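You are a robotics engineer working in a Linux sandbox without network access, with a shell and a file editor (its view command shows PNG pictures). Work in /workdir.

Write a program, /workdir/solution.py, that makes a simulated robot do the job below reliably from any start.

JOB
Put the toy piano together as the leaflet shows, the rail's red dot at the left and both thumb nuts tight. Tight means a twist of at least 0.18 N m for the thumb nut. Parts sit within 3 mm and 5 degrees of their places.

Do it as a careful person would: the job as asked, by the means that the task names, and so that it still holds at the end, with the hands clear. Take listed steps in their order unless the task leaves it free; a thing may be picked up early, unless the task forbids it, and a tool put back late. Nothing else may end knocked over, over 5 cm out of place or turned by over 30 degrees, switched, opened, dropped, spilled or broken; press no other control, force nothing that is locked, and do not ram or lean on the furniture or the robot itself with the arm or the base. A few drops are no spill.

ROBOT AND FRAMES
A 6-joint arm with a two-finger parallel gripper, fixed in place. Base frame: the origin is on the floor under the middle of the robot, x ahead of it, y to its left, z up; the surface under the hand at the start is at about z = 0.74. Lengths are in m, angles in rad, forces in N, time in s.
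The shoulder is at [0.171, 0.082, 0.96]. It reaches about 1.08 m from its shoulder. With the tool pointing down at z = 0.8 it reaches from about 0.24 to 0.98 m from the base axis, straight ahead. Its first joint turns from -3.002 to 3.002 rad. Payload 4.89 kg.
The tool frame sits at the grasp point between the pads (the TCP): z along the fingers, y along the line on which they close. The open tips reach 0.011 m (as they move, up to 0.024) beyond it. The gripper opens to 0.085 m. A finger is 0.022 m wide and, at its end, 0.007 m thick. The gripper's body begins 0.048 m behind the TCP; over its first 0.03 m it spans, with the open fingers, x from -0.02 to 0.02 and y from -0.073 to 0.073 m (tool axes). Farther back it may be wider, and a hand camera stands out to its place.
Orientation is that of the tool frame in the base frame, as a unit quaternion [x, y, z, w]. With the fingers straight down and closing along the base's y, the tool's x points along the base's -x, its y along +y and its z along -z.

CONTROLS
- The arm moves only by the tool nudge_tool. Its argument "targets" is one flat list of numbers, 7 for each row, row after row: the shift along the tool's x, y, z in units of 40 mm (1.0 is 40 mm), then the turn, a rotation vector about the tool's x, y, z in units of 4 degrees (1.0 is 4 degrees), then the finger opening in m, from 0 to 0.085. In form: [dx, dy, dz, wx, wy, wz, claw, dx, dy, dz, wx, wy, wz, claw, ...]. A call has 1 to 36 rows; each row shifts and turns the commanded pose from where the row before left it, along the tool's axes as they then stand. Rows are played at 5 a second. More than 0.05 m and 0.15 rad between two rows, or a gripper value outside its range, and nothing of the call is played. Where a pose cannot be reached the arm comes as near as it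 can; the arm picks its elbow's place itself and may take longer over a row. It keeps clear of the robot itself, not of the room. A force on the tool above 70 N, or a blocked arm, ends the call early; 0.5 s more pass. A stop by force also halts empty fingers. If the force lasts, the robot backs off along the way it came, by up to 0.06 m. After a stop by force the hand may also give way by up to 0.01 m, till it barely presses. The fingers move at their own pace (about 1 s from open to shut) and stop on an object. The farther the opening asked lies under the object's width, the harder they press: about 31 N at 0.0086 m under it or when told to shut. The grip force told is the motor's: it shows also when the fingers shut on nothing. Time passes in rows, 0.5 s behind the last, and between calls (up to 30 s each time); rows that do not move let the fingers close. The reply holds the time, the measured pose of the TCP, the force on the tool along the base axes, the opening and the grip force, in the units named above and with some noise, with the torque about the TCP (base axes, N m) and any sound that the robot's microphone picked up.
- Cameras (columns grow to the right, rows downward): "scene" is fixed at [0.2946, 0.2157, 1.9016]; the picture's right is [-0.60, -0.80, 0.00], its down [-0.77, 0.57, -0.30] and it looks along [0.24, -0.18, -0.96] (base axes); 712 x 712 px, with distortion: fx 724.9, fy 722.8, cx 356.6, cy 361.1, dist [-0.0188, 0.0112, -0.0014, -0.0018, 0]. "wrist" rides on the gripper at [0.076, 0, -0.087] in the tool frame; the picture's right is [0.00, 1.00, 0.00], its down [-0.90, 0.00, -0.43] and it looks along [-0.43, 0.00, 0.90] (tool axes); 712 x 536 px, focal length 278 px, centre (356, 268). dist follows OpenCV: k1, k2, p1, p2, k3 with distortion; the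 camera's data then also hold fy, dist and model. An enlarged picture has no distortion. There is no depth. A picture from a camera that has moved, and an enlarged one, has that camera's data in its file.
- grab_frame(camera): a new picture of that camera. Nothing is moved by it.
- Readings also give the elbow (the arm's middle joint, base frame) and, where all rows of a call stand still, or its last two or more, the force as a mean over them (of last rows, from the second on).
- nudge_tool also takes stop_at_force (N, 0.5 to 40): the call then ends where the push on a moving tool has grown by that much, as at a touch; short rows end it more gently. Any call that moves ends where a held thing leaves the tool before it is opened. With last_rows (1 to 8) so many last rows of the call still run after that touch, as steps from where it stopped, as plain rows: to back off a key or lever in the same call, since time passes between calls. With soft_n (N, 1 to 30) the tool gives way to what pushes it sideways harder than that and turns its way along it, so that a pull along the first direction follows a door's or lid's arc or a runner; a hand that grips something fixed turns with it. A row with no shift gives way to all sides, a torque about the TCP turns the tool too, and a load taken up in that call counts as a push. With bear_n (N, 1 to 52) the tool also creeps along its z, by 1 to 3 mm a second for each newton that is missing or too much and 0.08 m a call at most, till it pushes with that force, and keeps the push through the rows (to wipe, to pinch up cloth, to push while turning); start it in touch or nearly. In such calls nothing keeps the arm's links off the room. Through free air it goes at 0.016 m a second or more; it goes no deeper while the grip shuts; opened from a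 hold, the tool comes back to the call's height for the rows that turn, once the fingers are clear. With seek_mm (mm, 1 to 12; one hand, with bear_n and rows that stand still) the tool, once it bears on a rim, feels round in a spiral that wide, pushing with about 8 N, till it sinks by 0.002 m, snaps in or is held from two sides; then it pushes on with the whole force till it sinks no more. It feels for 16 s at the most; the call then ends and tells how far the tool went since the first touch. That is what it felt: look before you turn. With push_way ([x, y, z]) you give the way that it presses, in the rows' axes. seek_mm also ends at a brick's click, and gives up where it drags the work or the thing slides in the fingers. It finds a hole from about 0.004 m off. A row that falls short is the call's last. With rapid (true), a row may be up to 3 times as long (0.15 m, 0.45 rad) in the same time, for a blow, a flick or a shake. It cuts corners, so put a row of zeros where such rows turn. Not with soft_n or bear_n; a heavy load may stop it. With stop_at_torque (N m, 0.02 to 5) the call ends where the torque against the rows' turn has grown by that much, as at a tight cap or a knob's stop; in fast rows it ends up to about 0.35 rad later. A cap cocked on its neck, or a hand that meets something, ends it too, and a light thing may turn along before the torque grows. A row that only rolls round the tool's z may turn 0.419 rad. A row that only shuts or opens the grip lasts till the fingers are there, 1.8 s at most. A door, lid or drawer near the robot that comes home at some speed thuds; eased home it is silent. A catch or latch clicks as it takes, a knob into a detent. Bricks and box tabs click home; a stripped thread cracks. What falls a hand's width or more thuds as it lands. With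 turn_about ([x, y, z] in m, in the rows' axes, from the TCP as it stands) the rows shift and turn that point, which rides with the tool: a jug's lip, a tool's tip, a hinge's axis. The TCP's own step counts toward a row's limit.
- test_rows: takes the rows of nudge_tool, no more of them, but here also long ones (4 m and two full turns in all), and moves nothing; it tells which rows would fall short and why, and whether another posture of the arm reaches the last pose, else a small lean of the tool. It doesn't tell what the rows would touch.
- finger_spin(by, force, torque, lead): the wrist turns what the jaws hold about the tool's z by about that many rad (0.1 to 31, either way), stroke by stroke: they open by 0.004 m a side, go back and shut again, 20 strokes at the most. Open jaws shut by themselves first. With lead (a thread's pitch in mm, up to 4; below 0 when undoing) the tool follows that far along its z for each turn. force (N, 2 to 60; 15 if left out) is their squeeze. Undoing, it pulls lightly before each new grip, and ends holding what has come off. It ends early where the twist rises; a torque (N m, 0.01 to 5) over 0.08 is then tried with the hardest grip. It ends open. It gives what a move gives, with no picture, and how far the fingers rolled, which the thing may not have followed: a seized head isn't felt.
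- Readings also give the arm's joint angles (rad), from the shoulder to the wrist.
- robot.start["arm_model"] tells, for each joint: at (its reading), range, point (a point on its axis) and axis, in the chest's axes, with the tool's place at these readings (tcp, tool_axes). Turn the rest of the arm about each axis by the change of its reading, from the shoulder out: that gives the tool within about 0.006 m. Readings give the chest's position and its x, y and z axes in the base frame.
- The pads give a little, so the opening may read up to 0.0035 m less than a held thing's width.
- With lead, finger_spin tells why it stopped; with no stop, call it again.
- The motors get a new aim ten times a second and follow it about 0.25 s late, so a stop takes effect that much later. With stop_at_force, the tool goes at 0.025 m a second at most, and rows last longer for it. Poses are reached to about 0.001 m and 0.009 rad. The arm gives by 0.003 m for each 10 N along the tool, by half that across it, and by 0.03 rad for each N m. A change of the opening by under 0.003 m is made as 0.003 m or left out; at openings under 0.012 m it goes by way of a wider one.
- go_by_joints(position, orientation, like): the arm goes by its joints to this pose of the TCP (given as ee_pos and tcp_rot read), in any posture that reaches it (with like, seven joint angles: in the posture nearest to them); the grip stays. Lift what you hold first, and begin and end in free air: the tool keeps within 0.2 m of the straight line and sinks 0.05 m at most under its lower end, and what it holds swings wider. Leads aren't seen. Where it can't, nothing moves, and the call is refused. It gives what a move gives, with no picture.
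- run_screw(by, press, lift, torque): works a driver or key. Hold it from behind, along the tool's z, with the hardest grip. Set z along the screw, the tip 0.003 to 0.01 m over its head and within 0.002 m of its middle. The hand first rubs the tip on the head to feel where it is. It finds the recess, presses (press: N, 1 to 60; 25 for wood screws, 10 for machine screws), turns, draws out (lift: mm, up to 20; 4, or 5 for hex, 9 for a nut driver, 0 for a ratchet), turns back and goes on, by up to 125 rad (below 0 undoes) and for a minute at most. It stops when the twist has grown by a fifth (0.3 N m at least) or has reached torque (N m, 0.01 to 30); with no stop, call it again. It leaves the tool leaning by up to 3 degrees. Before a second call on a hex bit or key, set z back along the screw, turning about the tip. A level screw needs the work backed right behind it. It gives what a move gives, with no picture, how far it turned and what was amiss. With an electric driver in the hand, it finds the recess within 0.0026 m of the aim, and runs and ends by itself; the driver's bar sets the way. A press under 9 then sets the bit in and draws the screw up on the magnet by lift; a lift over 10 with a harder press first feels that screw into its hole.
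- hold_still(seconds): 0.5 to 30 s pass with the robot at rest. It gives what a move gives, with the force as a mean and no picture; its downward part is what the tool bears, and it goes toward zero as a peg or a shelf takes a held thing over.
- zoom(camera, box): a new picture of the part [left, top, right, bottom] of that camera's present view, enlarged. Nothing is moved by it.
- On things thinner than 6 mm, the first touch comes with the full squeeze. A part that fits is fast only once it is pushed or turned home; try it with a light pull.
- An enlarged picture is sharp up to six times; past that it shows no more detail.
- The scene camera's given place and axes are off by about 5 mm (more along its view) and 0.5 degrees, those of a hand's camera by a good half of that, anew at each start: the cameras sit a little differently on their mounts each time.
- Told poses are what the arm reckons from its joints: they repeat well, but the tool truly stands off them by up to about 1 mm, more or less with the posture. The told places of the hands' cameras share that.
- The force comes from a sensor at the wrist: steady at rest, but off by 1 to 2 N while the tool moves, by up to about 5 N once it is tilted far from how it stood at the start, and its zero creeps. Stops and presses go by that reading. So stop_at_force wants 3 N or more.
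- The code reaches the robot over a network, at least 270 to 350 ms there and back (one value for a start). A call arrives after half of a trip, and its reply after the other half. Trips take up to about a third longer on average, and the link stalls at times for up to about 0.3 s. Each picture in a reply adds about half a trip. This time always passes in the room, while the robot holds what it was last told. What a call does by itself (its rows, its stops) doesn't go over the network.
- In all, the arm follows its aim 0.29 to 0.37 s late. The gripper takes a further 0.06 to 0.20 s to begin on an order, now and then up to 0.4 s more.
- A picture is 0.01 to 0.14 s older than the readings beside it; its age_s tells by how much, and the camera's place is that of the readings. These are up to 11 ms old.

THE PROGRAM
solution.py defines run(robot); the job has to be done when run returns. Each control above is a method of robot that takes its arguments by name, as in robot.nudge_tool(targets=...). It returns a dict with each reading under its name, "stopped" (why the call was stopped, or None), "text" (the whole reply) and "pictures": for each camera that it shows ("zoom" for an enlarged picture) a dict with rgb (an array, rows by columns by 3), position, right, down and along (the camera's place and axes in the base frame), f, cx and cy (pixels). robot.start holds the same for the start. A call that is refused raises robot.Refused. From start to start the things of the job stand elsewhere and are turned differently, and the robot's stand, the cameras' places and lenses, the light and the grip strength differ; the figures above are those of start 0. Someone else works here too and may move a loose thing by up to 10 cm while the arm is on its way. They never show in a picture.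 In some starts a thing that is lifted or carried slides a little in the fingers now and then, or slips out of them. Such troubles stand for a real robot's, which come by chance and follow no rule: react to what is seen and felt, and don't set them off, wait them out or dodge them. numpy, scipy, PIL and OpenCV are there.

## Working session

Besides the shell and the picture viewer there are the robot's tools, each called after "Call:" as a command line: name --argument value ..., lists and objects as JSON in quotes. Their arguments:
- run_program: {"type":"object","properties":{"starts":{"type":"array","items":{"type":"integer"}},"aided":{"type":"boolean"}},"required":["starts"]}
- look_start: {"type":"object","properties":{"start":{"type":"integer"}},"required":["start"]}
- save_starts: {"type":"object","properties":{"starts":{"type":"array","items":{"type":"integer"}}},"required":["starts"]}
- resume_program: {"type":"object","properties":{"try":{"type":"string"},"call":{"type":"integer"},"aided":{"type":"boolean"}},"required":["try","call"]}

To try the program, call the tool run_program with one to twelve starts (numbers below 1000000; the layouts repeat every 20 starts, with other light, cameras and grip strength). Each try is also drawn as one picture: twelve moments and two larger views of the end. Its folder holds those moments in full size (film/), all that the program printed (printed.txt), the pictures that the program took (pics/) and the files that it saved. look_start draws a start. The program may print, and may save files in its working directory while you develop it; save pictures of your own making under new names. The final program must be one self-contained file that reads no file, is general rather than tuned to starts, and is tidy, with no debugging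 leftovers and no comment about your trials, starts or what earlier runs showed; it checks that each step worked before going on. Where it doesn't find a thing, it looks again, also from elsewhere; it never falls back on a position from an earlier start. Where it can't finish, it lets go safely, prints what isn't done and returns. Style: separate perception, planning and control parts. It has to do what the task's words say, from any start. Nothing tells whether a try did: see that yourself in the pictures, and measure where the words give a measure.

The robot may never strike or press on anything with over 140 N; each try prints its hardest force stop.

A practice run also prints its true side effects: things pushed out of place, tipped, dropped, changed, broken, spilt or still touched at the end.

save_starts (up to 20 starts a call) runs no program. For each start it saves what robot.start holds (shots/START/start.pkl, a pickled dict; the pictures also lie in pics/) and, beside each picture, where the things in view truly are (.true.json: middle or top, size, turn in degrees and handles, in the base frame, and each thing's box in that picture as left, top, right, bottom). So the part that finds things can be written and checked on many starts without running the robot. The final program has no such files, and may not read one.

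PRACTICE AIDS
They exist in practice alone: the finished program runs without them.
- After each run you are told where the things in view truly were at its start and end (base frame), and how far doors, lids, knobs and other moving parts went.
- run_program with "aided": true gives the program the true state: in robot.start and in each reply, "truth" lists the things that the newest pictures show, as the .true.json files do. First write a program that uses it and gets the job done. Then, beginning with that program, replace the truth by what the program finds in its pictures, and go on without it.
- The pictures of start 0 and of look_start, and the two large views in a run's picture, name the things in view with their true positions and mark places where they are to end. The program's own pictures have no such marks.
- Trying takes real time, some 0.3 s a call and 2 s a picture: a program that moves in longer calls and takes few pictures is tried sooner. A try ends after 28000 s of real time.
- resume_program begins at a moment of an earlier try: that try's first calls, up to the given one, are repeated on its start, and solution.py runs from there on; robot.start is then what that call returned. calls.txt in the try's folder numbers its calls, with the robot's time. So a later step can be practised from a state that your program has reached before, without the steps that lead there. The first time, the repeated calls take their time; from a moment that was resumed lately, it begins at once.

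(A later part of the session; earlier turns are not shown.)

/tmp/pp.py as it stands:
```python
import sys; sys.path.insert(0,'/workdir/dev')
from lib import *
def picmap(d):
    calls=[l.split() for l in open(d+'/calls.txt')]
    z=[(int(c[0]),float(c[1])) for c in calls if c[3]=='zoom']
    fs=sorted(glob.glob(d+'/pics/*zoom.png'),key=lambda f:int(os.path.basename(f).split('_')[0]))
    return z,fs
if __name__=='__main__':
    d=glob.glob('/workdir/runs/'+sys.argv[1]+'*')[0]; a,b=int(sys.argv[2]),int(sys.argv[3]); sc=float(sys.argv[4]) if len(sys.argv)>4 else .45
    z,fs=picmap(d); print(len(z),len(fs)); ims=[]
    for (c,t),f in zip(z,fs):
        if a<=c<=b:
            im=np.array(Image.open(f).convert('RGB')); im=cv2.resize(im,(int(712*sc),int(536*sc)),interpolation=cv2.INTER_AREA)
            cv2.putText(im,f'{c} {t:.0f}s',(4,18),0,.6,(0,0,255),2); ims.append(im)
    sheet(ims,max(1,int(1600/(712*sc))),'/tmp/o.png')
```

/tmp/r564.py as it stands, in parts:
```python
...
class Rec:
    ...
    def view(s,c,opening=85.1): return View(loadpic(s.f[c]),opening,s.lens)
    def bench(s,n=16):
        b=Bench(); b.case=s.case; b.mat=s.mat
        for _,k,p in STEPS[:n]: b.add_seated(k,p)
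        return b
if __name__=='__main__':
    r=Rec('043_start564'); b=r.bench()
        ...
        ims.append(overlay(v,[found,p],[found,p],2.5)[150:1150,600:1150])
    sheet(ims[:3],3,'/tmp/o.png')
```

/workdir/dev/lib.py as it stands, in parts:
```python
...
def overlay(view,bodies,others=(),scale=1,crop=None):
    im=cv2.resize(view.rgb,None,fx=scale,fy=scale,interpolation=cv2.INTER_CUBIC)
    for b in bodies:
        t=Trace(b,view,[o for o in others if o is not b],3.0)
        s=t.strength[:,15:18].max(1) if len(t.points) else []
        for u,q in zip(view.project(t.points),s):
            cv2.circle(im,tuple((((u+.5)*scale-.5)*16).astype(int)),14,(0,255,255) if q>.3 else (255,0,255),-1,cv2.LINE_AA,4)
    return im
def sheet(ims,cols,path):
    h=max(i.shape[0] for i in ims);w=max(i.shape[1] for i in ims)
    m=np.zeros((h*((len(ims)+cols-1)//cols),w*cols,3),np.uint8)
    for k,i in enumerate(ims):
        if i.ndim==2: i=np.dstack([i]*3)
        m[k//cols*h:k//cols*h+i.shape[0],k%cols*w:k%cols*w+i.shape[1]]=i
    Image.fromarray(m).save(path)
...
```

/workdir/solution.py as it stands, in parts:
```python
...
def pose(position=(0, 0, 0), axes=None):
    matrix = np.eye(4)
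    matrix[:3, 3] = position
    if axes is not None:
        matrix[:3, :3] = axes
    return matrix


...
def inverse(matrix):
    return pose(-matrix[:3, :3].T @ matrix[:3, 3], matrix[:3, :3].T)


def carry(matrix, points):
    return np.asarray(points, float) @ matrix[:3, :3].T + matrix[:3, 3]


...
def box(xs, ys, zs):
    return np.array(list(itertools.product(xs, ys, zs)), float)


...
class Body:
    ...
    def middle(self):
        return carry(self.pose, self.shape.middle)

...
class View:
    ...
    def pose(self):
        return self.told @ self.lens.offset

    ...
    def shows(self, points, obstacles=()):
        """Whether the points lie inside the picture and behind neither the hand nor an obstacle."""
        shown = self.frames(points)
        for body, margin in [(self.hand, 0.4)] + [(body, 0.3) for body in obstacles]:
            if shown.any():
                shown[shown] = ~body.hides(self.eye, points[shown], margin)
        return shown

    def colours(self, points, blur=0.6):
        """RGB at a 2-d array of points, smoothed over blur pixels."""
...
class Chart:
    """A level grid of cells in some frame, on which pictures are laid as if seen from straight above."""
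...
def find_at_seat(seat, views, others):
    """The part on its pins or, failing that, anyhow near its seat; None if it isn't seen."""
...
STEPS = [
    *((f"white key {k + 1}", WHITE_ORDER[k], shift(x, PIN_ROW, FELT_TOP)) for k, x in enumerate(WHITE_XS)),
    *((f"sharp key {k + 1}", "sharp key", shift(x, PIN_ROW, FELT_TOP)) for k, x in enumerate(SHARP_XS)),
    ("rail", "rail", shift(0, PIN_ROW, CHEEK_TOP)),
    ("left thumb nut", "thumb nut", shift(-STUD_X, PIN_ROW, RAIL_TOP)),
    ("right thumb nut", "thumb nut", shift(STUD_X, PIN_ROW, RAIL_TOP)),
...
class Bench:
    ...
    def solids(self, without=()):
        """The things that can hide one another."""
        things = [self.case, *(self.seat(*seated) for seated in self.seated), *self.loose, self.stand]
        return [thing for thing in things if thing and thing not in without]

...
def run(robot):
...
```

Call:
run_program --starts '[584,600,601,602,603,605,606,607,608,612,615,619]'

```text
start 584: the program ran to its end; ended at 1034 s after 452 calls; force stops 0; side effects: none; picture: runs/044_start584/film.png
truly, at the start (base frame, m): toy piano case middle [0.533, -0.491, 0.819], turned -135.0 degrees; right-notched piano key middle [0.333, -0.599, 0.757], turned -133.0 degrees; twin-notched piano key middle [0.604, -0.327, 0.757], turned -137.0 degrees; left-notched piano key middle [0.555, -0.157, 0.748], turned 104.0 degrees; right-notched piano key middle [0.642, -0.29, 0.757], turned -137.0 degrees; twin-notched piano key middle [0.258, -0.674, 0.757], turned -133.0 degrees; twin-notched piano key middle [0.679, -0.252, 0.757], turned -137.0 degrees; left-notched piano key middle [0.37, -0.562, 0.757], turned -133.0 degrees; plain piano key middle [0.296, -0.636, 0.757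], turned -137.0 degrees; sharp piano key middle [0.853, -0.189, 0.763], turned 173.0 degrees; sharp piano key middle [0.775, -0.157, 0.763], turned -136.0 degrees; sharp piano key middle [0.643, -0.089, 0.754], turned -63.0 degrees; sharp piano key middle [0.177, -0.548, 0.754], turned 107.0 degrees; sharp piano key middle [0.142, -0.685, 0.762], turned 38.0 degrees; key rail middle [0.355, -0.737, 0.756], turned 34.0 degrees; music rest middle [0.738, -0.356, 0.787], turned -135.0 degrees
truly, at the end (base frame, m): toy piano case middle [0.533, -0.49, 0.819], turned -135.0 degrees; right-notched piano key middle [0.517, -0.457, 0.773], turned -135.0 degrees; twin-notched piano key middle [0.55, -0.424, 0.773], turned -135.0 degrees; left-notched piano key middle [0.467, -0.507, 0.773], turned -135.0 degrees; right-notched piano key middle [0.566, -0.408, 0.773], turned -135.0 degrees; twin-notched piano key middle [0.483, -0.491, 0.773], turned -135.0 degrees; twin-notched piano key middle [0.5, -0.474, 0.773], turned -135.0 degrees; left-notched piano key middle [0.533, -0.441, 0.773], turned -135.0 degrees; plain piano key middle [0.45, -0.523, 0.773], turned -135.0 degrees; sharp piano key middle [0.491, -0.514, 0.779], turned -135.0 degrees; sharp piano key middle [0.574, -0.432, 0.779], turned -135.0 degrees; sharp piano key middle [0.557, -0.448, 0.779], turned -135.0 degrees; sharp piano key middle [0.524, -0.481, 0.779], turned -135.0 degrees; sharp piano key middle [0.508, -0.498, 0.779], turned -135.0 degrees; key rail middle [0.542, -0.5, 0.79], turned -135.0 degrees; music rest middle [0.585, -0.543, 0.915], turned -135.0 degrees
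The piano is put together.

start 600: the program ran to its end; ended at 1060 s after 472 calls; force stops 0; side effects: none; picture: runs/044_start600/film.png
truly, at the start (base frame, m): toy piano case middle [0.629, 0.025, 0.819], turned -90.0 degrees; right-notched piano key middle [0.565, -0.194, 0.757], turned -88.0 degrees; twin-notched piano key middle [0.563, 0.19, 0.757], turned -92.0 degrees; left-notched piano key middle [0.562, 0.348, 0.757], turned -88.0 degrees; right-notched piano key middle [0.563, 0.243, 0.757], turned -92.0 degrees; twin-notched piano key middle [0.566, -0.3, 0.757], turned -88.0 degrees; twin-notched piano key middle [0.562, 0.296, 0.757], turned -92.0 degrees; left-notched piano key middle [0.565, -0.141, 0.757], turned -88.0 degrees; plain piano key middle [0.565, -0.246, 0.757], turned -92.0 degrees; sharp piano key middle [0.395, 0.413, 0.754], turned 124.0 degrees; sharp piano key middle [0.588, 0.41, 0.763], turned 94.0 degrees; sharp piano key middle [0.562, 0.471, 0.763], turned -89.0 degrees; sharp piano key middle [0.389, -0.266, 0.754], turned -145.0 degrees; sharp piano key middle [0.531, -0.4, 0.763], turned -77.0 degrees; key rail middle [0.689, -0.303, 0.756], turned -84.0 degrees; music rest middle [0.678, 0.265, 0.787], turned -90.0 degrees
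truly, at the end (base frame, m): toy piano case middle [0.628, 0.025, 0.819], turned -90.0 degrees; right-notched piano key middle [0.593, 0.037, 0.773], turned -90.0 degrees; twin-notched piano key middle [0.593, 0.083, 0.773], turned -90.0 degrees; left-notched piano key middle [0.593, -0.034, 0.773], turned -90.0 degrees; right-notched piano key middle [0.592, 0.106, 0.773], turned -90.0 degrees; twin-notched piano key middle [0.593, -0.01, 0.773], turned -90.0 degrees; twin-notched piano key middle [0.594, 0.013, 0.773], turned -90.0 degrees; left-notched piano key middle [0.593, 0.06, 0.773], turned -90.0 degrees; plain piano key middle [0.593, -0.058, 0.773], turned -90.0 degrees; sharp piano key middle [0.615, -0.023, 0.779], turned -89.0 degrees; sharp piano key middle [0.615, 0.095, 0.779], turned -90.0 degrees; sharp piano key middle [0.615, 0.071, 0.779], turned -90.0 degrees; sharp piano key middle [0.615, 0.024, 0.779], turned -90.0 degrees; sharp piano key middle [0.616, 0.001, 0.779], turned -90.0 degrees; key rail middle [0.641, 0.024, 0.79], turned -90.0 degrees; music rest middle [0.702, 0.024, 0.915], turned -90.0 degrees
The piano is put together.

start 601: the program ran to its end; ended at 1121 s after 500 calls; force stops 0; side effects: none; picture: runs/044_start601/film.png
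truly, at the start (base frame, m): toy piano case middle [0.498, -0.526, 0.819], turned -135.0 degrees; right-notched piano key middle [0.299, -0.618, 0.757], turned 63.0 degrees; twin-notched piano key middle [0.569, -0.363, 0.757], turned -137.0 degrees; left-notched piano key middle [0.681, -0.251, 0.757], turned -133.0 degrees; right-notched piano key middle [0.607, -0.325, 0.757], turned -137.0 degrees; twin-notched piano key middle [0.113, -0.564, 0.748], turned -62.0 degrees; twin-notched piano key middle [0.644, -0.288, 0.757], turned -137.0 degrees; left-notched piano key middle [0.344, -0.585, 0.757], turned 45.0 degrees; plain piano key middle [0.261, -0.671, 0.757], turned -137.0 degrees; sharp piano key middle [0.758, -0.199, 0.763], turned -125.0 degrees; sharp piano key middle [0.584, -0.164, 0.754], turned -18.0 degrees; sharp piano key middle [0.659, -0.08, 0.754], turned 148.0 degrees; sharp piano key middle [0.237, -0.734, 0.763], turned -13.0 degrees; sharp piano key middle [0.169, -0.815, 0.763], turned 49.0 degrees; key rail middle [0.333, -0.756, 0.756], turned -135.0 degrees; music rest middle [0.703, -0.391, 0.787], turned -135.0 degrees
truly, at the end (base frame, m): toy piano case middle [0.498, -0.526, 0.819], turned -135.0 degrees; right-notched piano key middle [0.482, -0.493, 0.773], turned -135.0 degrees; twin-notched piano key middle [0.515, -0.46, 0.773], turned -136.0 degrees; left-notched piano key middle [0.432, -0.543, 0.773], turned -135.0 degrees; right-notched piano key middle [0.532, -0.443, 0.773], turned -135.0 degrees; twin-notched piano key middle [0.448, -0.526, 0.773], turned -135.0 degrees; twin-notched piano key middle [0.465, -0.51, 0.773], turned -135.0 degrees; left-notched piano key middle [0.499, -0.476, 0.773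], turned -136.0 degrees; plain piano key middle [0.415, -0.559, 0.773], turned -135.0 degrees; sharp piano key middle [0.522, -0.484, 0.779], turned -135.0 degrees; sharp piano key middle [0.539, -0.467, 0.779], turned -135.0 degrees; sharp piano key middle [0.455, -0.55, 0.779], turned -135.0 degrees; sharp piano key middle [0.489, -0.517, 0.779], turned -135.0 degrees; sharp piano key middle [0.473, -0.534, 0.779], turned -135.0 degrees; key rail middle [0.507, -0.535, 0.79], turned -135.0 degrees; music rest middle [0.55, -0.579, 0.915], turned -135.0 degrees
Setback (rail): the grip failed
The piano is put together.

start 602: the program ran to its end; ended at 1171 s after 543 calls; force stops 0; side effects: none; picture: runs/044_start602/film.png
truly, at the start (base frame, m): toy piano case middle [0.463, -0.491, 0.819], turned -135.0 degrees; right-notched piano key middle [0.262, -0.599, 0.757], turned -133.0 degrees; twin-notched piano key middle [0.534, -0.328, 0.757], turned -137.0 degrees; left-notched piano key middle [0.645, -0.216, 0.757], turned -133.0 degrees; right-notched piano key middle [0.571, -0.29, 0.757], turned -137.0 degrees; twin-notched piano key middle [0.174, -0.713, 0.757], turned -60.0 degrees; twin-notched piano key middle [0.609, -0.253, 0.757], turned -137.0 degrees; left-notched piano key middle [0.3, -0.562, 0.757], turned -133.0 degrees; plain piano key middle [0.226, -0.636, 0.757], turned -137.0 degrees; sharp piano key middle [0.651, -0.148, 0.763], turned 41.0 degrees; sharp piano key middle [0.75, -0.191, 0.763], turned -61.0 degrees; sharp piano key middle [0.548, -0.112, 0.754], turned 175.0 degrees; sharp piano key middle [0.099, -0.571, 0.754], turned 157.0 degrees; sharp piano key middle [0.102, -0.683, 0.763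], turned 177.0 degrees; key rail middle [0.297, -0.721, 0.756], turned -135.0 degrees; music rest middle [0.668, -0.356, 0.787], turned -135.0 degrees
truly, at the end (base frame, m): toy piano case middle [0.462, -0.49, 0.819], turned -135.0 degrees; right-notched piano key middle [0.446, -0.457, 0.773], turned -135.0 degrees; twin-notched piano key middle [0.479, -0.424, 0.773], turned -135.0 degrees; left-notched piano key middle [0.396, -0.506, 0.773], turned -135.0 degrees; right-notched piano key middle [0.497, -0.407, 0.773], turned -135.0 degrees; twin-notched piano key middle [0.412, -0.489, 0.773], turned -135.0 degrees; twin-notched piano key middle [0.429, -0.473, 0.773], turned -135.0 degrees; left-notched piano key middle [0.463, -0.44, 0.773], turned -135.0 degrees; plain piano key middle [0.379, -0.522, 0.773], turned -136.0 degrees; sharp piano key middle [0.504, -0.431, 0.779], turned -135.0 degrees; sharp piano key middle [0.42, -0.514, 0.779], turned -136.0 degrees; sharp piano key middle [0.487, -0.448, 0.779], turned -135.0 degrees; sharp piano key middle [0.454, -0.481, 0.779], turned -135.0 degrees; sharp piano key middle [0.437, -0.497, 0.779], turned -135.0 degrees; key rail middle [0.471, -0.499, 0.79], turned -135.0 degrees; music rest middle [0.515, -0.542, 0.915], turned -135.0 degrees
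The piano is put together.

start 603: the program ran to its end; ended at 1138 s after 477 calls; force stops 0; side effects: none; picture: runs/044_start603/film.png
truly, at the start (base frame, m): toy piano case middle [0.624, 0.08, 0.819], turned -90.0 degrees; right-notched piano key middle [0.559, -0.138, 0.757], turned -88.0 degrees; twin-notched piano key middle [0.496, 0.238, 0.758], turned -85.0 degrees; left-notched piano key middle [0.559, 0.404, 0.757], turned -88.0 degrees; right-notched piano key middle [0.559, 0.299, 0.757], turned -92.0 degrees; twin-notched piano key middle [0.559, -0.244, 0.757], turned -88.0 degrees; twin-notched piano key middle [0.559, 0.352, 0.757], turned -92.0 degrees; left-notched piano key middle [0.559, -0.085, 0.757], turned -88.0 degrees; plain piano key middle [0.487, -0.342, 0.757], turned -97.0 degrees; sharp piano key middle [0.415, 0.507, 0.754], turned -161.0 degrees; sharp piano key middle [0.642, 0.539, 0.763], turned 44.0 degrees; sharp piano key middle [0.597, 0.469, 0.763], turned 117.0 degrees; sharp piano key middle [0.376, -0.197, 0.754], turned -175.0 degrees; sharp piano key middle [0.582, -0.362, 0.763], turned 164.0 degrees; key rail middle [0.67, -0.2, 0.756], turned -90.0 degrees; music rest middle [0.674, 0.32, 0.787], turned -90.0 degrees
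truly, at the end (base frame, m): toy piano case middle [0.624, 0.08, 0.819], turned -90.0 degrees; right-notched piano key middle [0.588, 0.092, 0.773], turned -90.0 degrees; twin-notched piano key middle [0.589, 0.139, 0.773], turned -90.0 degrees; left-notched piano key middle [0.588, 0.021, 0.773], turned -91.0 degrees; right-notched piano key middle [0.589, 0.163, 0.773], turned -90.0 degrees; twin-notched piano key middle [0.589, 0.045, 0.773], turned -90.0 degrees; twin-notched piano key middle [0.588, 0.069, 0.773], turned -90.0 degrees; left-notched piano key middle [0.589, 0.115, 0.773], turned -90.0 degrees; plain piano key middle [0.588, -0.002, 0.773], turned -91.0 degrees; sharp piano key middle [0.611, 0.033, 0.779], turned -90.0 degrees; sharp piano key middle [0.611, 0.151, 0.779], turned -90.0 degrees; sharp piano key middle [0.61, 0.057, 0.779], turned -90.0 degrees; sharp piano key middle [0.611, 0.127, 0.779], turned -90.0 degrees; sharp piano key middle [0.611, 0.08, 0.779], turned -90.0 degrees; key rail middle [0.637, 0.08, 0.79], turned -90.0 degrees; music rest middle [0.698, 0.08, 0.915], turned -90.0 degrees
Setback (rail): the rail has been moved
The piano is put together.

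start 605: the program ran to its end; ended at 1203 s after 543 calls; force stops 0; side effects: none; picture: runs/044_start605/film.png
truly, at the start (base frame, m): toy piano case middle [0.629, 0.08, 0.819], turned -90.0 degrees; right-notched piano key middle [0.534, -0.144, 0.757], turned -102.0 degrees; twin-notched piano key middle [0.563, 0.245, 0.757], turned -92.0 degrees; left-notched piano key middle [0.537, 0.39, 0.757], turned -90.0 degrees; right-notched piano key middle [0.562, 0.298, 0.757], turned -92.0 degrees; twin-notched piano key middle [0.566, -0.245, 0.757], turned -88.0 degrees; twin-notched piano key middle [0.562, 0.351, 0.757], turned -92.0 degrees; left-notched piano key middle [0.565, -0.086, 0.757], turned -88.0 degrees; plain piano key middle [0.545, -0.368, 0.757], turned 0.0 degrees; sharp piano key middle [0.448, 0.477, 0.754], turned -83.0 degrees; sharp piano key middle [0.616, 0.467, 0.763], turned -1.0 degrees; sharp piano key middle [0.547, 0.498, 0.763], turned -20.0 degrees; sharp piano key middle [0.399, -0.269, 0.754], turned 151.0 degrees; sharp piano key middle [0.601, -0.358, 0.763], turned 157.0 degrees; key rail middle [0.705, -0.233, 0.756], turned -74.0 degrees; music rest middle [0.677, 0.32, 0.787], turned -90.0 degrees
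truly, at the end (base frame, m): toy piano case middle [0.629, 0.08, 0.819], turned -90.0 degrees; right-notched piano key middle [0.594, 0.092, 0.773], turned -90.0 degrees; twin-notched piano key middle [0.594, 0.139, 0.773], turned -90.0 degrees; left-notched piano key middle [0.594, 0.021, 0.773], turned -90.0 degrees; right-notched piano key middle [0.593, 0.163, 0.773], turned -90.0 degrees; twin-notched piano key middle [0.594, 0.068, 0.773], turned -90.0 degrees; twin-notched piano key middle [0.594, 0.045, 0.773], turned -90.0 degrees; left-notched piano key middle [0.593, 0.115, 0.773], turned -90.0 degrees; plain piano key middle [0.593, -0.002, 0.773], turned -90.0 degrees; sharp piano key middle [0.616, 0.033, 0.779], turned -90.0 degrees; sharp piano key middle [0.616, 0.15, 0.779], turned -90.0 degrees; sharp piano key middle [0.616, 0.127, 0.779], turned -90.0 degrees; sharp piano key middle [0.616, 0.08, 0.779], turned -90.0 degrees; sharp piano key middle [0.616, 0.056, 0.779], turned -90.0 degrees; key rail middle [0.642, 0.08, 0.79], turned -90.0 degrees; music rest middle [0.703, 0.08, 0.915], turned -90.0 degrees
Setback (white key 3): the left-notched key isn't where it was
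The piano is put together.

start 606: the program ran to its end; ended at 1303 s after 548 calls; force stops 0; side effects: none; picture: runs/044_start606/film.png
truly, at the start (base frame, m): toy piano case middle [0.427, -0.526, 0.819], turned -135.0 degrees; right-notched piano key middle [0.227, -0.635, 0.757], turned -133.0 degrees; twin-notched piano key middle [0.498, -0.363, 0.757], turned -137.0 degrees; left-notched piano key middle [0.61, -0.251, 0.757], turned -133.0 degrees; right-notched piano key middle [0.536, -0.325, 0.757], turned -137.0 degrees; twin-notched piano key middle [0.152, -0.71, 0.757], turned -133.0 degrees; twin-notched piano key middle [0.573, -0.288, 0.757], turned -137.0 degrees; left-notched piano key middle [0.264, -0.597, 0.757], turned -133.0 degrees; plain piano key middle [0.029, -0.757, 0.757], turned 46.0 degrees; sharp piano key middle [0.642, -0.22, 0.763], turned -134.0 degrees; sharp piano key middle [0.495, -0.151, 0.754], turned -167.0 degrees; sharp piano key middle [0.712, -0.223, 0.763], turned 11.0 degrees; sharp piano key middle [0.008, -0.595, 0.754], turned 3.0 degrees; sharp piano key middle [0.125, -0.606, 0.759], turned 37.0 degrees; key rail middle [0.262, -0.756, 0.756], turned -135.0 degrees; music rest middle [0.632, -0.391, 0.787], turned -135.0 degrees
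truly, at the end (base frame, m): toy piano case middle [0.427, -0.526, 0.819], turned -135.0 degrees; right-notched piano key middle [0.411, -0.492, 0.773], turned -135.0 degrees; twin-notched piano key middle [0.444, -0.46, 0.773], turned -135.0 degrees; left-notched piano key middle [0.427, -0.476, 0.773], turned -135.0 degrees; right-notched piano key middle [0.461, -0.443, 0.773], turned -135.0 degrees; twin-notched piano key middle [0.378, -0.526, 0.773], turned -135.0 degrees; twin-notched piano key middle [0.394, -0.509, 0.773], turned -135.0 degrees; left-notched piano key middle [0.361, -0.542, 0.773], turned -135.0 degrees; plain piano key middle [0.345, -0.559, 0.773], turned -135.0 degrees; sharp piano key middle [0.468, -0.467, 0.779], turned -135.0 degrees; sharp piano key middle [0.451, -0.484, 0.779], turned -135.0 degrees; sharp piano key middle [0.385, -0.549, 0.779], turned -135.0 degrees; sharp piano key middle [0.401, -0.533, 0.779], turned -135.0 degrees; sharp piano key middle [0.418, -0.516, 0.779], turned -135.0 degrees; key rail middle [0.437, -0.535, 0.79], turned -135.0 degrees; music rest middle [0.48, -0.578, 0.915], turned -135.0 degrees
Setback (white key 3): the left-notched key has been moved
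Setback (white key 4): the part slipped out of the fingers
Setback (white key 7): the part slipped out of the fingers
The piano is put together.

start 607: the program ran to its end; ended at 1225 s after 523 calls; force stops 0; side effects: none; picture: runs/044_start607/film.png
truly, at the start (base frame, m): toy piano case middle [0.604, -0.491, 0.819], turned -135.0 degrees; right-notched piano key middle [0.369, -0.543, 0.757], turned 51.0 degrees; twin-notched piano key middle [0.675, -0.328, 0.757], turned -137.0 degrees; left-notched piano key middle [0.787, -0.216, 0.757], turned -133.0 degrees; right-notched piano key middle [0.712, -0.29, 0.757], turned -137.0 degrees; twin-notched piano key middle [0.328, -0.674, 0.757], turned -133.0 degrees; twin-notched piano key middle [0.688, -0.194, 0.755], turned -126.0 degrees; left-notched piano key middle [0.292, -0.797, 0.757], turned 116.0 degrees; plain piano key middle [0.367, -0.636, 0.757], turned -137.0 degrees; sharp piano key middle [0.818, -0.185, 0.763], turned -134.0 degrees; sharp piano key middle [0.786, -0.101, 0.745], turned -56.0 degrees; sharp piano key middle [0.917, -0.183, 0.763], turned 121.0 degrees; sharp piano key middle [0.252, -0.524, 0.754], turned -28.0 degrees; sharp piano key middle [0.216, -0.698, 0.763], turned -15.0 degrees; key rail middle [0.45, -0.75, 0.756], turned -141.0 degrees; music rest middle [0.809, -0.356, 0.787], turned -135.0 degrees
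truly, at the end (base frame, m): toy piano case middle [0.603, -0.49, 0.819], turned -135.0 degrees; right-notched piano key middle [0.587, -0.456, 0.773], turned -135.0 degrees; twin-notched piano key middle [0.621, -0.423, 0.773], turned -135.0 degrees; left-notched piano key middle [0.603, -0.44, 0.773], turned -135.0 degrees; right-notched piano key middle [0.637, -0.407, 0.773], turned -135.0 degrees; twin-notched piano key middle [0.554, -0.489, 0.773], turned -135.0 degrees; twin-notched piano key middle [0.57, -0.473, 0.773], turned -135.0 degrees; left-notched piano key middle [0.537, -0.506, 0.773], turned -135.0 degrees; plain piano key middle [0.52, -0.523, 0.773], turned -135.0 degrees; sharp piano key middle [0.644, -0.431, 0.779], turned -135.0 degrees; sharp piano key middle [0.561, -0.513, 0.779], turned -135.0 degrees; sharp piano key middle [0.578, -0.497, 0.779], turned -135.0 degrees; sharp piano key middle [0.628, -0.447, 0.779], turned -135.0 degrees; sharp piano key middle [0.595, -0.481, 0.779], turned -135.0 degrees; key rail middle [0.612, -0.498, 0.79], turned -135.0 degrees; music rest middle [0.656, -0.542, 0.915], turned -135.0 degrees
Setback (white key 2): the twin-notched key has been moved
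The piano is put together.

start 608: the program ran to its end; ended at 1300 s after 576 calls; force stops 0; side effects: none; picture: runs/044_start608/film.png
truly, at the start (base frame, m): toy piano case middle [0.462, -0.561, 0.819], turned -135.0 degrees; right-notched piano key middle [0.332, -0.466, 0.75], turned 40.0 degrees; twin-notched piano key middle [0.52, -0.407, 0.757], turned -138.0 degrees; left-notched piano key middle [0.643, -0.283, 0.757], turned 36.0 degrees; right-notched piano key middle [0.655, -0.4, 0.757], turned 134.0 degrees; twin-notched piano key middle [0.187, -0.745, 0.757], turned -133.0 degrees; twin-notched piano key middle [0.609, -0.323, 0.757], turned -137.0 degrees; left-notched piano key middle [0.3, -0.628, 0.757], turned 37.0 degrees; plain piano key middle [0.225, -0.707, 0.757], turned -137.0 degrees; sharp piano key middle [0.729, -0.317, 0.763], turned -49.0 degrees; sharp piano key middle [0.704, -0.228, 0.763], turned -136.0 degrees; sharp piano key middle [0.781, -0.2, 0.745], turned 68.0 degrees; sharp piano key middle [0.158, -0.832, 0.763], turned 170.0 degrees; sharp piano key middle [0.068, -0.758, 0.762], turned 28.0 degrees; key rail middle [0.26, -0.866, 0.756], turned -127.0 degrees; music rest middle [0.668, -0.427, 0.787], turned -135.0 degrees
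truly, at the end (base frame, m): toy piano case middle [0.462, -0.561, 0.819], turned -135.0 degrees; right-notched piano key middle [0.495, -0.478, 0.773], turned -135.0 degrees; twin-notched piano key middle [0.479, -0.495, 0.773], turned -134.0 degrees; left-notched piano key middle [0.395, -0.579, 0.773], turned -135.0 degrees; right-notched piano key middle [0.445, -0.528, 0.773], turned -135.0 degrees; twin-notched piano key middle [0.412, -0.562, 0.773], turned -135.0 degrees; twin-notched piano key middle [0.429, -0.546, 0.773], turned -135.0 degrees; left-notched piano key middle [0.462, -0.512, 0.773], turned -135.0 degrees; plain piano key middle [0.379, -0.595, 0.773], turned -134.0 degrees; sharp piano key middle [0.503, -0.503, 0.779], turned -135.0 degrees; sharp piano key middle [0.486, -0.519, 0.779], turned -135.0 degrees; sharp piano key middle [0.42, -0.586, 0.779], turned -135.0 degrees; sharp piano key middle [0.453, -0.552, 0.779], turned -135.0 degrees; sharp piano key middle [0.436, -0.57, 0.779], turned -135.0 degrees; key rail middle [0.472, -0.571, 0.79], turned -135.0 degrees; music rest middle [0.514, -0.614, 0.915], turned -135.0 degrees
Setback (left thumb nut): the grip failed
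The piano is put together.

start 612: the program ran to its end; ended at 1129 s after 493 calls; force stops 0; side effects: none; picture: runs/044_start612/film.png
truly, at the start (base frame, m): toy piano case middle [0.498, -0.526, 0.819], turned -135.0 degrees; right-notched piano key middle [0.252, -0.746, 0.757], turned 48.0 degrees; twin-notched piano key middle [0.569, -0.363, 0.757], turned -137.0 degrees; left-notched piano key middle [0.681, -0.251, 0.757], turned -133.0 degrees; right-notched piano key middle [0.606, -0.326, 0.757], turned -137.0 degrees; twin-notched piano key middle [0.15, -0.632, 0.754], turned 45.0 degrees; twin-notched piano key middle [0.644, -0.288, 0.757], turned -137.0 degrees; left-notched piano key middle [0.278, -0.555, 0.757], turned -141.0 degrees; plain piano key middle [0.261, -0.671, 0.757], turned -137.0 degrees; sharp piano key middle [0.729, -0.244, 0.763], turned 49.0 degrees; sharp piano key middle [0.649, -0.148, 0.759], turned 59.0 degrees; sharp piano key middle [0.786, -0.181, 0.763], turned -22.0 degrees; sharp piano key middle [0.19, -0.742, 0.763], turned -136.0 degrees; sharp piano key middle [0.038, -0.698, 0.754], turned 148.0 degrees; key rail middle [0.19, -0.859, 0.756], turned -65.0 degrees; music rest middle [0.703, -0.392, 0.787], turned -135.0 degrees
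truly, at the end (base frame, m): toy piano case middle [0.498, -0.526, 0.819], turned -135.0 degrees; right-notched piano key middle [0.481, -0.493, 0.773], turned -135.0 degrees; twin-notched piano key middle [0.515, -0.46, 0.773], turned -135.0 degrees; left-notched piano key middle [0.431, -0.543, 0.773], turned -135.0 degrees; right-notched piano key middle [0.531, -0.443, 0.773], turned -135.0 degrees; twin-notched piano key middle [0.448, -0.526, 0.773], turned -135.0 degrees; twin-notched piano key middle [0.464, -0.51, 0.773], turned -135.0 degrees; left-notched piano key middle [0.498, -0.476, 0.773], turned -135.0 degrees; plain piano key middle [0.415, -0.559, 0.773], turned -135.0 degrees; sharp piano key middle [0.539, -0.468, 0.779], turned -135.0 degrees; sharp piano key middle [0.522, -0.484, 0.779], turned -135.0 degrees; sharp piano key middle [0.456, -0.55, 0.779], turned -135.0 degrees; sharp piano key middle [0.489, -0.517, 0.779], turned -135.0 degrees; sharp piano key middle [0.472, -0.534, 0.779], turned -135.0 degrees; key rail middle [0.507, -0.536, 0.79], turned -135.0 degrees; music rest middle [0.55, -0.578, 0.915], turned -135.0 degrees
The piano is put together.

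start 615: the program ran to its end; ended at 1208 s after 548 calls; force stops 0; side effects: none; picture: runs/044_start615/film.png
truly, at the start (base frame, m): toy piano case middle [0.427, -0.526, 0.819], turned -135.0 degrees; right-notched piano key middle [0.227, -0.635, 0.757], turned -133.0 degrees; twin-notched piano key middle [0.498, -0.363, 0.757], turned -137.0 degrees; left-notched piano key middle [0.576, -0.186, 0.757], turned -117.0 degrees; right-notched piano key middle [0.536, -0.325, 0.757], turned -137.0 degrees; twin-notched piano key middle [0.143, -0.7, 0.757], turned 60.0 degrees; twin-notched piano key middle [0.573, -0.288, 0.757], turned -137.0 degrees; left-notched piano key middle [0.264, -0.597, 0.757], turned -133.0 degrees; plain piano key middle [0.19, -0.671, 0.757], turned -137.0 degrees; sharp piano key middle [0.581, -0.066, 0.754], turned -54.0 degrees; sharp piano key middle [0.675, -0.167, 0.763], turned -107.0 degrees; sharp piano key middle [0.755, -0.215, 0.763], turned -52.0 degrees; sharp piano key middle [0.127, -0.779, 0.763], turned -102.0 degrees; sharp piano key middle [0.019, -0.72, 0.745], turned -142.0 degrees; key rail middle [0.25, -0.853, 0.756], turned 39.0 degrees; music rest middle [0.632, -0.391, 0.787], turned -135.0 degrees
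truly, at the end (base frame, m): toy piano case middle [0.427, -0.525, 0.819], turned -135.0 degrees; right-notched piano key middle [0.411, -0.492, 0.773], turned -135.0 degrees; twin-notched piano key middle [0.444, -0.459, 0.773], turned -135.0 degrees; left-notched piano key middle [0.361, -0.542, 0.773], turned -135.0 degrees; right-notched piano key middle [0.461, -0.442, 0.773], turned -135.0 degrees; twin-notched piano key middle [0.378, -0.526, 0.773], turned -135.0 degrees; twin-notched piano key middle [0.394, -0.509, 0.773], turned -135.0 degrees; left-notched piano key middle [0.427, -0.476, 0.773], turned -135.0 degrees; plain piano key middle [0.344, -0.559, 0.773], turned -135.0 degrees; sharp piano key middle [0.402, -0.533, 0.779], turned -135.0 degrees; sharp piano key middle [0.468, -0.466, 0.779], turned -135.0 degrees; sharp piano key middle [0.452, -0.482, 0.779], turned -135.0 degrees; sharp piano key middle [0.418, -0.516, 0.779], turned -135.0 degrees; sharp piano key middle [0.385, -0.55, 0.779], turned -135.0 degrees; key rail middle [0.437, -0.534, 0.79], turned -135.0 degrees; music rest middle [0.48, -0.577, 0.915], turned -135.0 degrees
The piano is put together.

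start 619: the program ran to its end; ended at 1171 s after 507 calls; force stops 0; side effects: none; picture: runs/044_start619/film.png
truly, at the start (base frame, m): toy piano case middle [0.539, -0.562, 0.819], turned -135.0 degrees; right-notched piano key middle [0.339, -0.672, 0.757], turned -133.0 degrees; twin-notched piano key middle [0.61, -0.399, 0.757], turned -137.0 degrees; left-notched piano key middle [0.721, -0.287, 0.757], turned -133.0 degrees; right-notched piano key middle [0.647, -0.361, 0.757], turned -137.0 degrees; twin-notched piano key middle [0.265, -0.747, 0.757], turned -133.0 degrees; twin-notched piano key middle [0.685, -0.324, 0.757], turned -137.0 degrees; left-notched piano key middle [0.377, -0.634, 0.757], turned -133.0 degrees; plain piano key middle [0.083, -0.626, 0.748], turned -86.0 degrees; sharp piano key middle [0.688, -0.161, 0.754], turned 158.0 degrees; sharp piano key middle [0.78, -0.228, 0.763], turned -136.0 degrees; sharp piano key middle [0.808, -0.2, 0.763], turned -134.0 degrees; sharp piano key middle [0.216, -0.649, 0.754], turned -32.0 degrees; sharp piano key middle [0.198, -0.859, 0.763], turned -160.0 degrees; key rail middle [0.361, -0.85, 0.756], turned -123.0 degrees; music rest middle [0.744, -0.427, 0.787], turned -135.0 degrees
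truly, at the end (base frame, m): toy piano case middle [0.54, -0.562, 0.819], turned -135.0 degrees; right-notched piano key middle [0.524, -0.528, 0.773], turned -135.0 degrees; twin-notched piano key middle [0.556, -0.495, 0.773], turned -135.0 degrees; left-notched piano key middle [0.473, -0.578, 0.773], turned -135.0 degrees; right-notched piano key middle [0.573, -0.479, 0.773], turned -135.0 degrees; twin-notched piano key middle [0.49, -0.562, 0.773], turned -135.0 degrees; twin-notched piano key middle [0.507, -0.546, 0.773], turned -135.0 degrees; left-notched piano key middle [0.54, -0.512, 0.773], turned -135.0 degrees; plain piano key middle [0.457, -0.596, 0.773], turned -135.0 degrees; sharp piano key middle [0.53, -0.553, 0.779], turned -135.0 degrees; sharp piano key middle [0.581, -0.503, 0.779], turned -135.0 degrees; sharp piano key middle [0.498, -0.586, 0.779], turned -135.0 degrees; sharp piano key middle [0.564, -0.519, 0.779], turned -135.0 degrees; sharp piano key middle [0.514, -0.57, 0.779], turned -135.0 degrees; key rail middle [0.55, -0.571, 0.79], turned -135.0 degrees; music rest middle [0.592, -0.614, 0.915], turned -135.0 degrees
Setback (right thumb nut): there is no thumb nut that can be taken
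The piano is put together.
```

```bash
cd /workdir; ls runs | grep ^044; ls runs/044_start619 runs/044_start619/film; tail -25 runs/044_start619/calls.txt | cut -c1-220; cmp solution.py runs/044_start619/solution.py 2>&1 | head -1
```

```text
044_start584
044_start600
044_start601
044_start602
044_start603
044_start605
044_start606
044_start607
044_start608
044_start612
044_start615
044_start619
runs/044_start619:
calls.txt
film
film.png
pics
printed.txt
solution.py

runs/044_start619/film:
00_0s.png
01_30s.png
02_102s.png
03_129s.png
04_200s.png
05_283s.png
06_354s.png
07_485s.png
08_606s.png
09_766s.png
10_1071s.png
11_1171s.png
483 1125.4 s nudge_tool
484 1126.6 s nudge_tool
485 1127.8 s nudge_tool
486 1128.9 s nudge_tool
487 1130.0 s nudge_tool
488 1132.0 s nudge_tool
489 1134.0 s nudge_tool
490 1134.3 s zoom
491 1140.9 s nudge_tool
492 1141.2 s zoom
493 1143.3 s nudge_tool
494 1143.6 s zoom
495 1145.7 s nudge_tool
496 1147.5 s nudge_tool
497 1149.2 s nudge_tool
498 1154.8 s nudge_tool
499 1155.1 s zoom
500 1158.8 s nudge_tool
501 1161.1 s nudge_tool
502 1161.5 s zoom
503 1163.7 s nudge_tool
504 1165.7 s nudge_tool
505 1166.0 s zoom
506 1168.8 s nudge_tool
507 1170.7 s nudge_tool
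```

View /workdir/runs/044_start619/film.png

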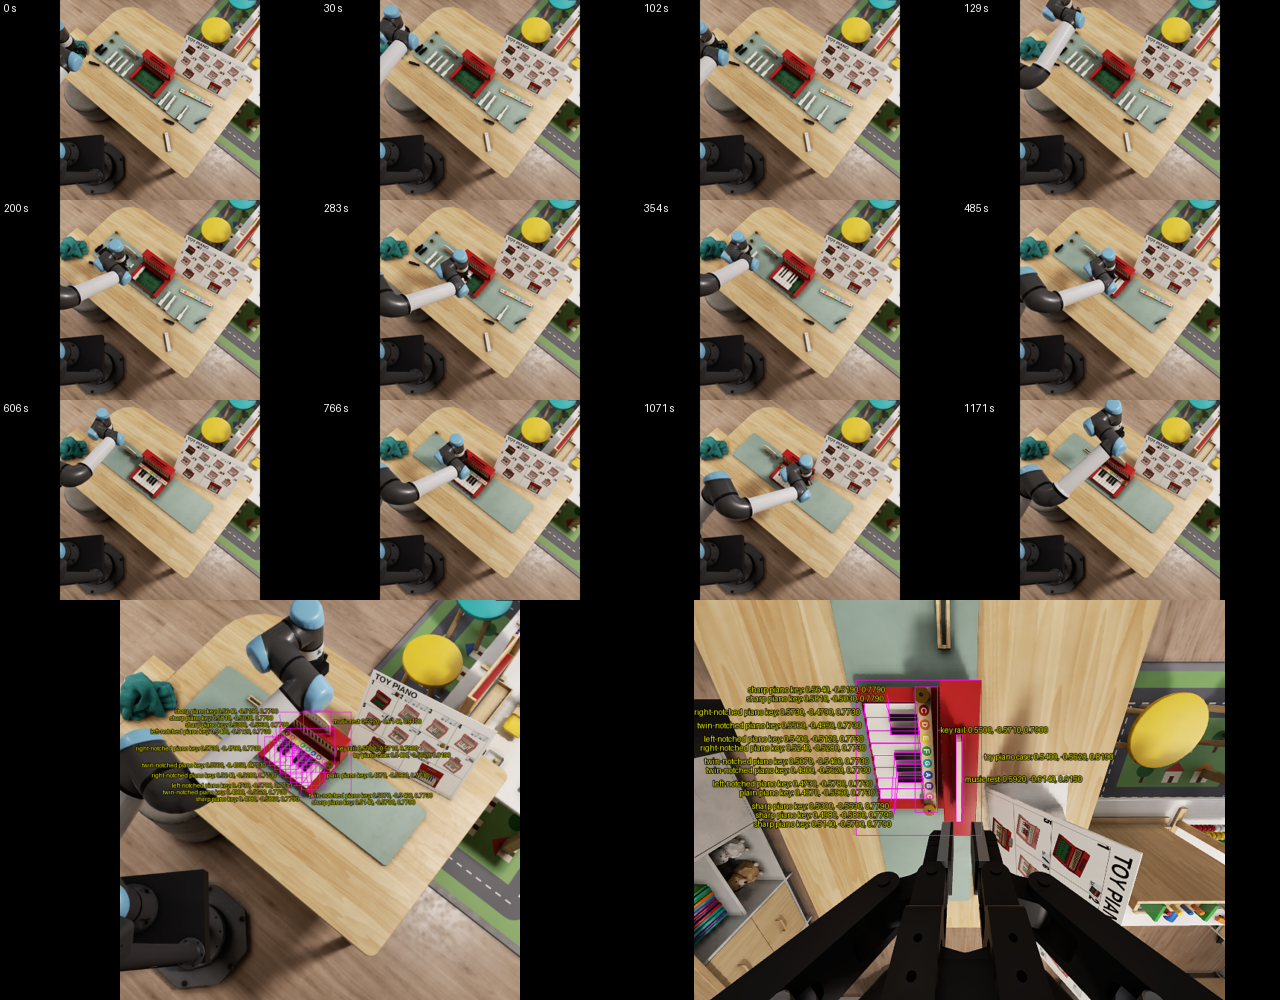

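```bash
cd /workdir/dev; cat > /tmp/fin.py <<'EOF'
import os; os.environ['OMP_NUM_THREADS']='1'; os.environ['OPENBLAS_NUM_THREADS']='1'
import sys; sys.path.insert(0,'/tmp')
from r564 import *
from multiprocessing import Pool
cv2.setNumThreads(1)
def one(run):
    r=Rec(run); b=r.bench(14); out=[run]; ims=[]
    vs=[r.view(c,32) for c in r.calls[-45:]]
    for k in (14,15):
        seat=b.seat(*STEPS[k][1:])
        near=[v for v in vs if np.linalg.norm((v.tool[:3,3]-seat.middle)[:2])<8 and 25<v.tool[2,3]-seat.middle[2]<70]
        if not near: out.append('no view'); continue
        v=near[-1]; f=find_at_seat(seat,[v],b.solids())
        out.append(f'{STEPS[k][0]} worth {f.worth:.2f} off {carry(inverse(seat.pose),f.pose[:3,3]).round(1)}' if f else 'not found')
    im=np.array(Image.open(sorted(glob.glob(r.d+'/film/*.png'))[-1]).convert('RGB'))
    # the rail as seen at the check of the right nut or of the rail itself
    seat=b.seat(*STEPS[13][1:]); best=max((r.view(c,31) for c in r.calls[-45:]),key=lambda v:v.shows(carry(seat.pose,box(np.linspace(-110,110,12),[0],[14])),[b.case]).sum()+1e-3*v.focal/100)
    chart=Chart(b.case.pose,(-130,130),(-110,45),0.55); pic=best.colours(chart.points+47.8*Z)[::-1].clip(0,255).astype(np.uint8).copy()
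    cv2.putText(pic,run[-3:],(5,270),0,0.8,(255,255,0),2)
    return out,pic
if __name__=='__main__':
    runs=sorted(os.path.basename(d) for d in glob.glob('/workdir/runs/044_*'))
    with Pool(2) as p: R=p.map(one,runs,1)
    for o,_ in R: print(*o,sep=' | ')
    sheet([p for _,p in R],3,'/tmp/o.png')
EOF
timeout 500 python3 /tmp/fin.py; cd /workdir; for d in runs/044_*; do cmp solution.py $d/solution.py || echo differs $d; done; grep -n -E "^(import|from) |open\(|pickle|truth|note\(|dump\(|TODO" solution.py; grep -n "print(" solution.py
```

```text
044_start584 | left thumb nut worth 0.81 off [-0.  -0.1 -0. ] | right thumb nut worth 0.83 off [ 0.1 -0.6 -1. ]
044_start600 | left thumb nut worth 0.82 off [ 0.2 -0.3 -0.3] | right thumb nut worth 0.64 off [-0.6 -0.3 -2.5]
044_start601 | left thumb nut worth 0.80 off [ 0.  -0.  -0.7] | right thumb nut worth 0.79 off [ 0.  -0.  -0.8]
044_start602 | left thumb nut worth 0.83 off [-0.1 -0.1 -0.3] | right thumb nut worth 0.79 off [-0.7 -0.8 -1.5]
044_start603 | left thumb nut worth 0.80 off [-0.2 -0.  -0.8] | right thumb nut worth 0.74 off [-0.1 -0.3 -0.1]
044_start605 | left thumb nut worth 0.82 off [ 0.  -0.1 -0.5] | right thumb nut worth 0.80 off [ 0.  -0.  -0.3]
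044_start606 | left thumb nut worth 0.85 off [ 0.1 -0.2  0.1] | right thumb nut worth 0.80 off [-0.  -0.  -0.6]
044_start607 | left thumb nut worth 0.75 off [-0.4 -0.6 -0.9] | right thumb nut worth 0.64 off [-0.4 -0.2 -3.3]
044_start608 | left thumb nut worth 0.81 off [ 0.3 -0.5 -0.6] | right thumb nut worth 0.81 off [0.6 0.  0.3]
044_start612 | left thumb nut worth 0.81 off [ 0.5 -0.4 -0.5] | right thumb nut worth 0.81 off [0.6 0.5 0.3]
044_start615 | left thumb nut worth 0.82 off [-0.7 -0.4 -0. ] | right thumb nut worth 0.83 off [-0.6 -0.4 -0.8]
044_start619 | left thumb nut worth 0.79 off [-0.3 -0.1 -0.1] | right thumb nut worth 0.83 off [-0.3 -0.4 -1.2]
9:import collections
10:import copy
11:import functools
12:import itertools
13:import operator
14:import time
16:import cv2
17:import numpy as np
18:from scipy import ndimage
19:from scipy.spatial import ConvexHull
20:from scipy.spatial.transform import Rotation
2420:            print(f"Setback ({name}): {setback}")
2432:    print("Not done: " + ", ".join(left) if left else "The piano is put together.")
```

View /tmp/o.png

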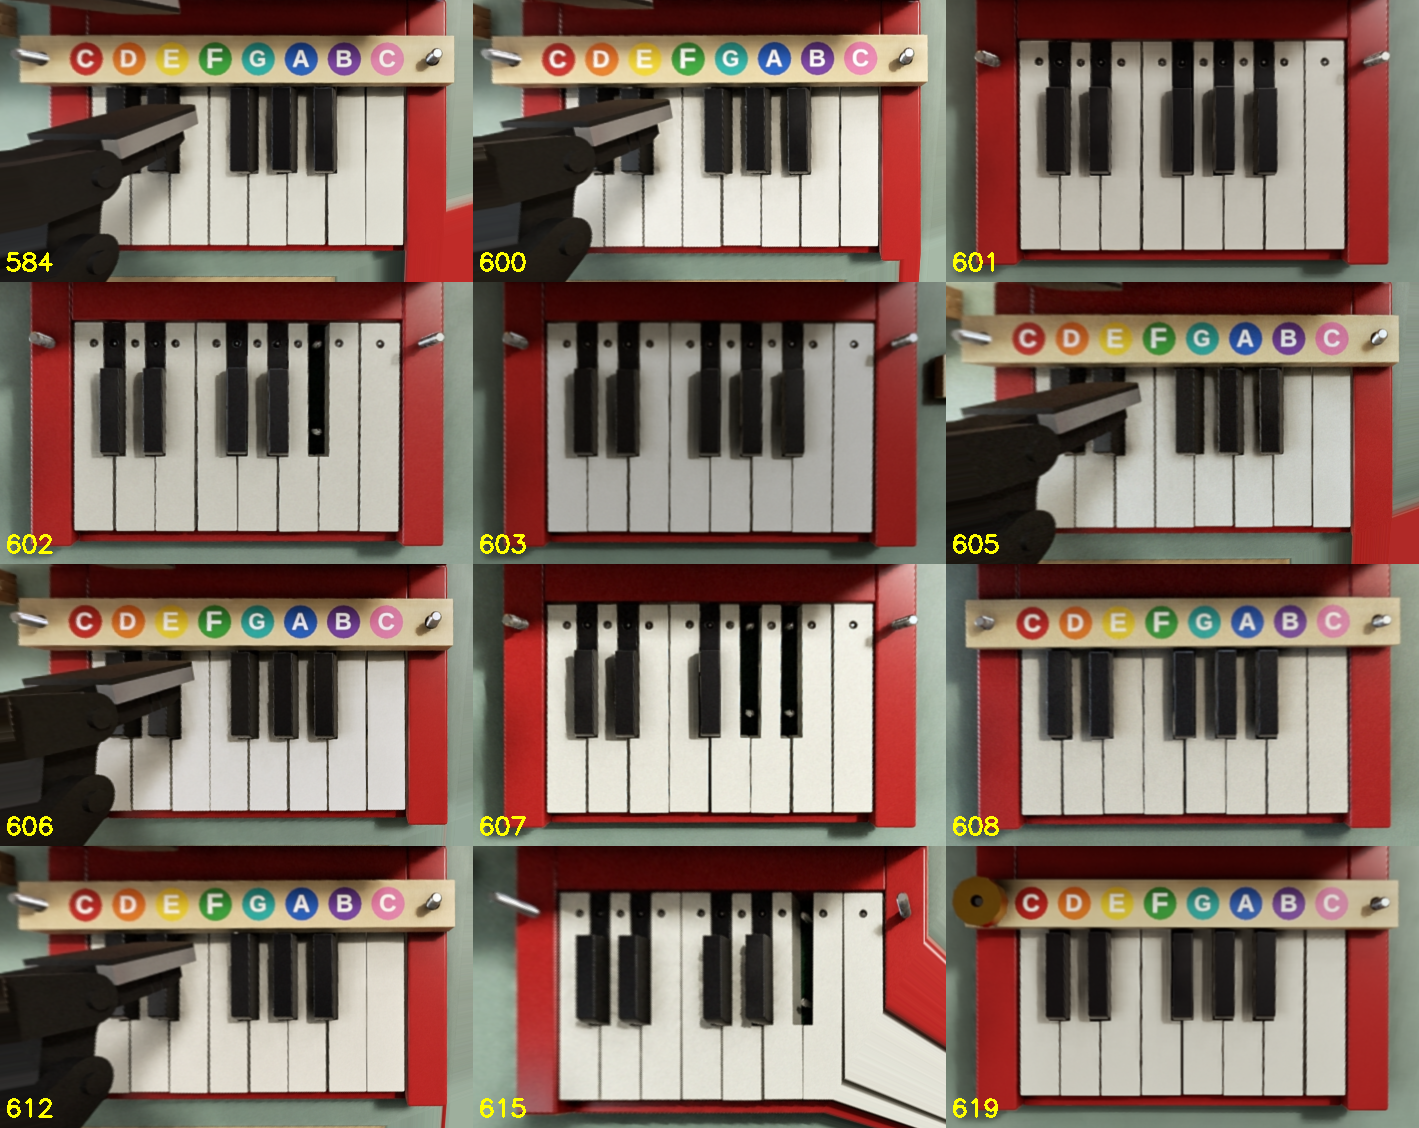

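```bash
cd /workdir; python3 - <<'EOF'
import glob,cv2,numpy as np
from PIL import Image
ims=[]
for d in sorted(glob.glob('runs/044_*')):
    im=np.array(Image.open(d+'/film.png').convert('RGB'))
    c=im[660:850,800:1020]
    c=cv2.resize(c,None,fx=2,fy=2,interpolation=cv2.INTER_CUBIC).copy()
    cv2.putText(c,d[-3:],(330,370),0,0.9,(0,255,255),2); ims.append(c)
Image.fromarray(np.vstack([np.hstack(ims[i:i+4]) for i in (0,4,8)])).save('/tmp/o.png')
EOF
cat > /tmp/fin2.py <<'EOF'
import sys; sys.path.insert(0,'/tmp')
from r564 import *
ims=[]
for run in ('044_start600','044_start607','044_start605'):
    r=Rec(run); b=r.bench(14); seat=b.seat(*STEPS[15][1:])
    vs=[(c,r.view(c,32)) for c in r.calls[-45:]]
    near=[(c,v) for c,v in vs if np.linalg.norm((v.tool[:3,3]-seat.middle)[:2])<8 and 25<v.tool[2,3]-seat.middle[2]<70]
    c,v=near[-1]; print(run,c,[x for x in r.calls if x>=c])
    ims.append(overlay(v,[seat],b.solids(),0.8))
sheet(ims,3,'/tmp/o2.png')
EOF
python3 /tmp/fin2.py
```

```text
044_start600 454 [454, 456, 458, 463, 467, 470]
044_start607 500 [500, 502, 504, 509, 518, 521]
044_start605 520 [520, 522, 524, 529, 538, 541]
```

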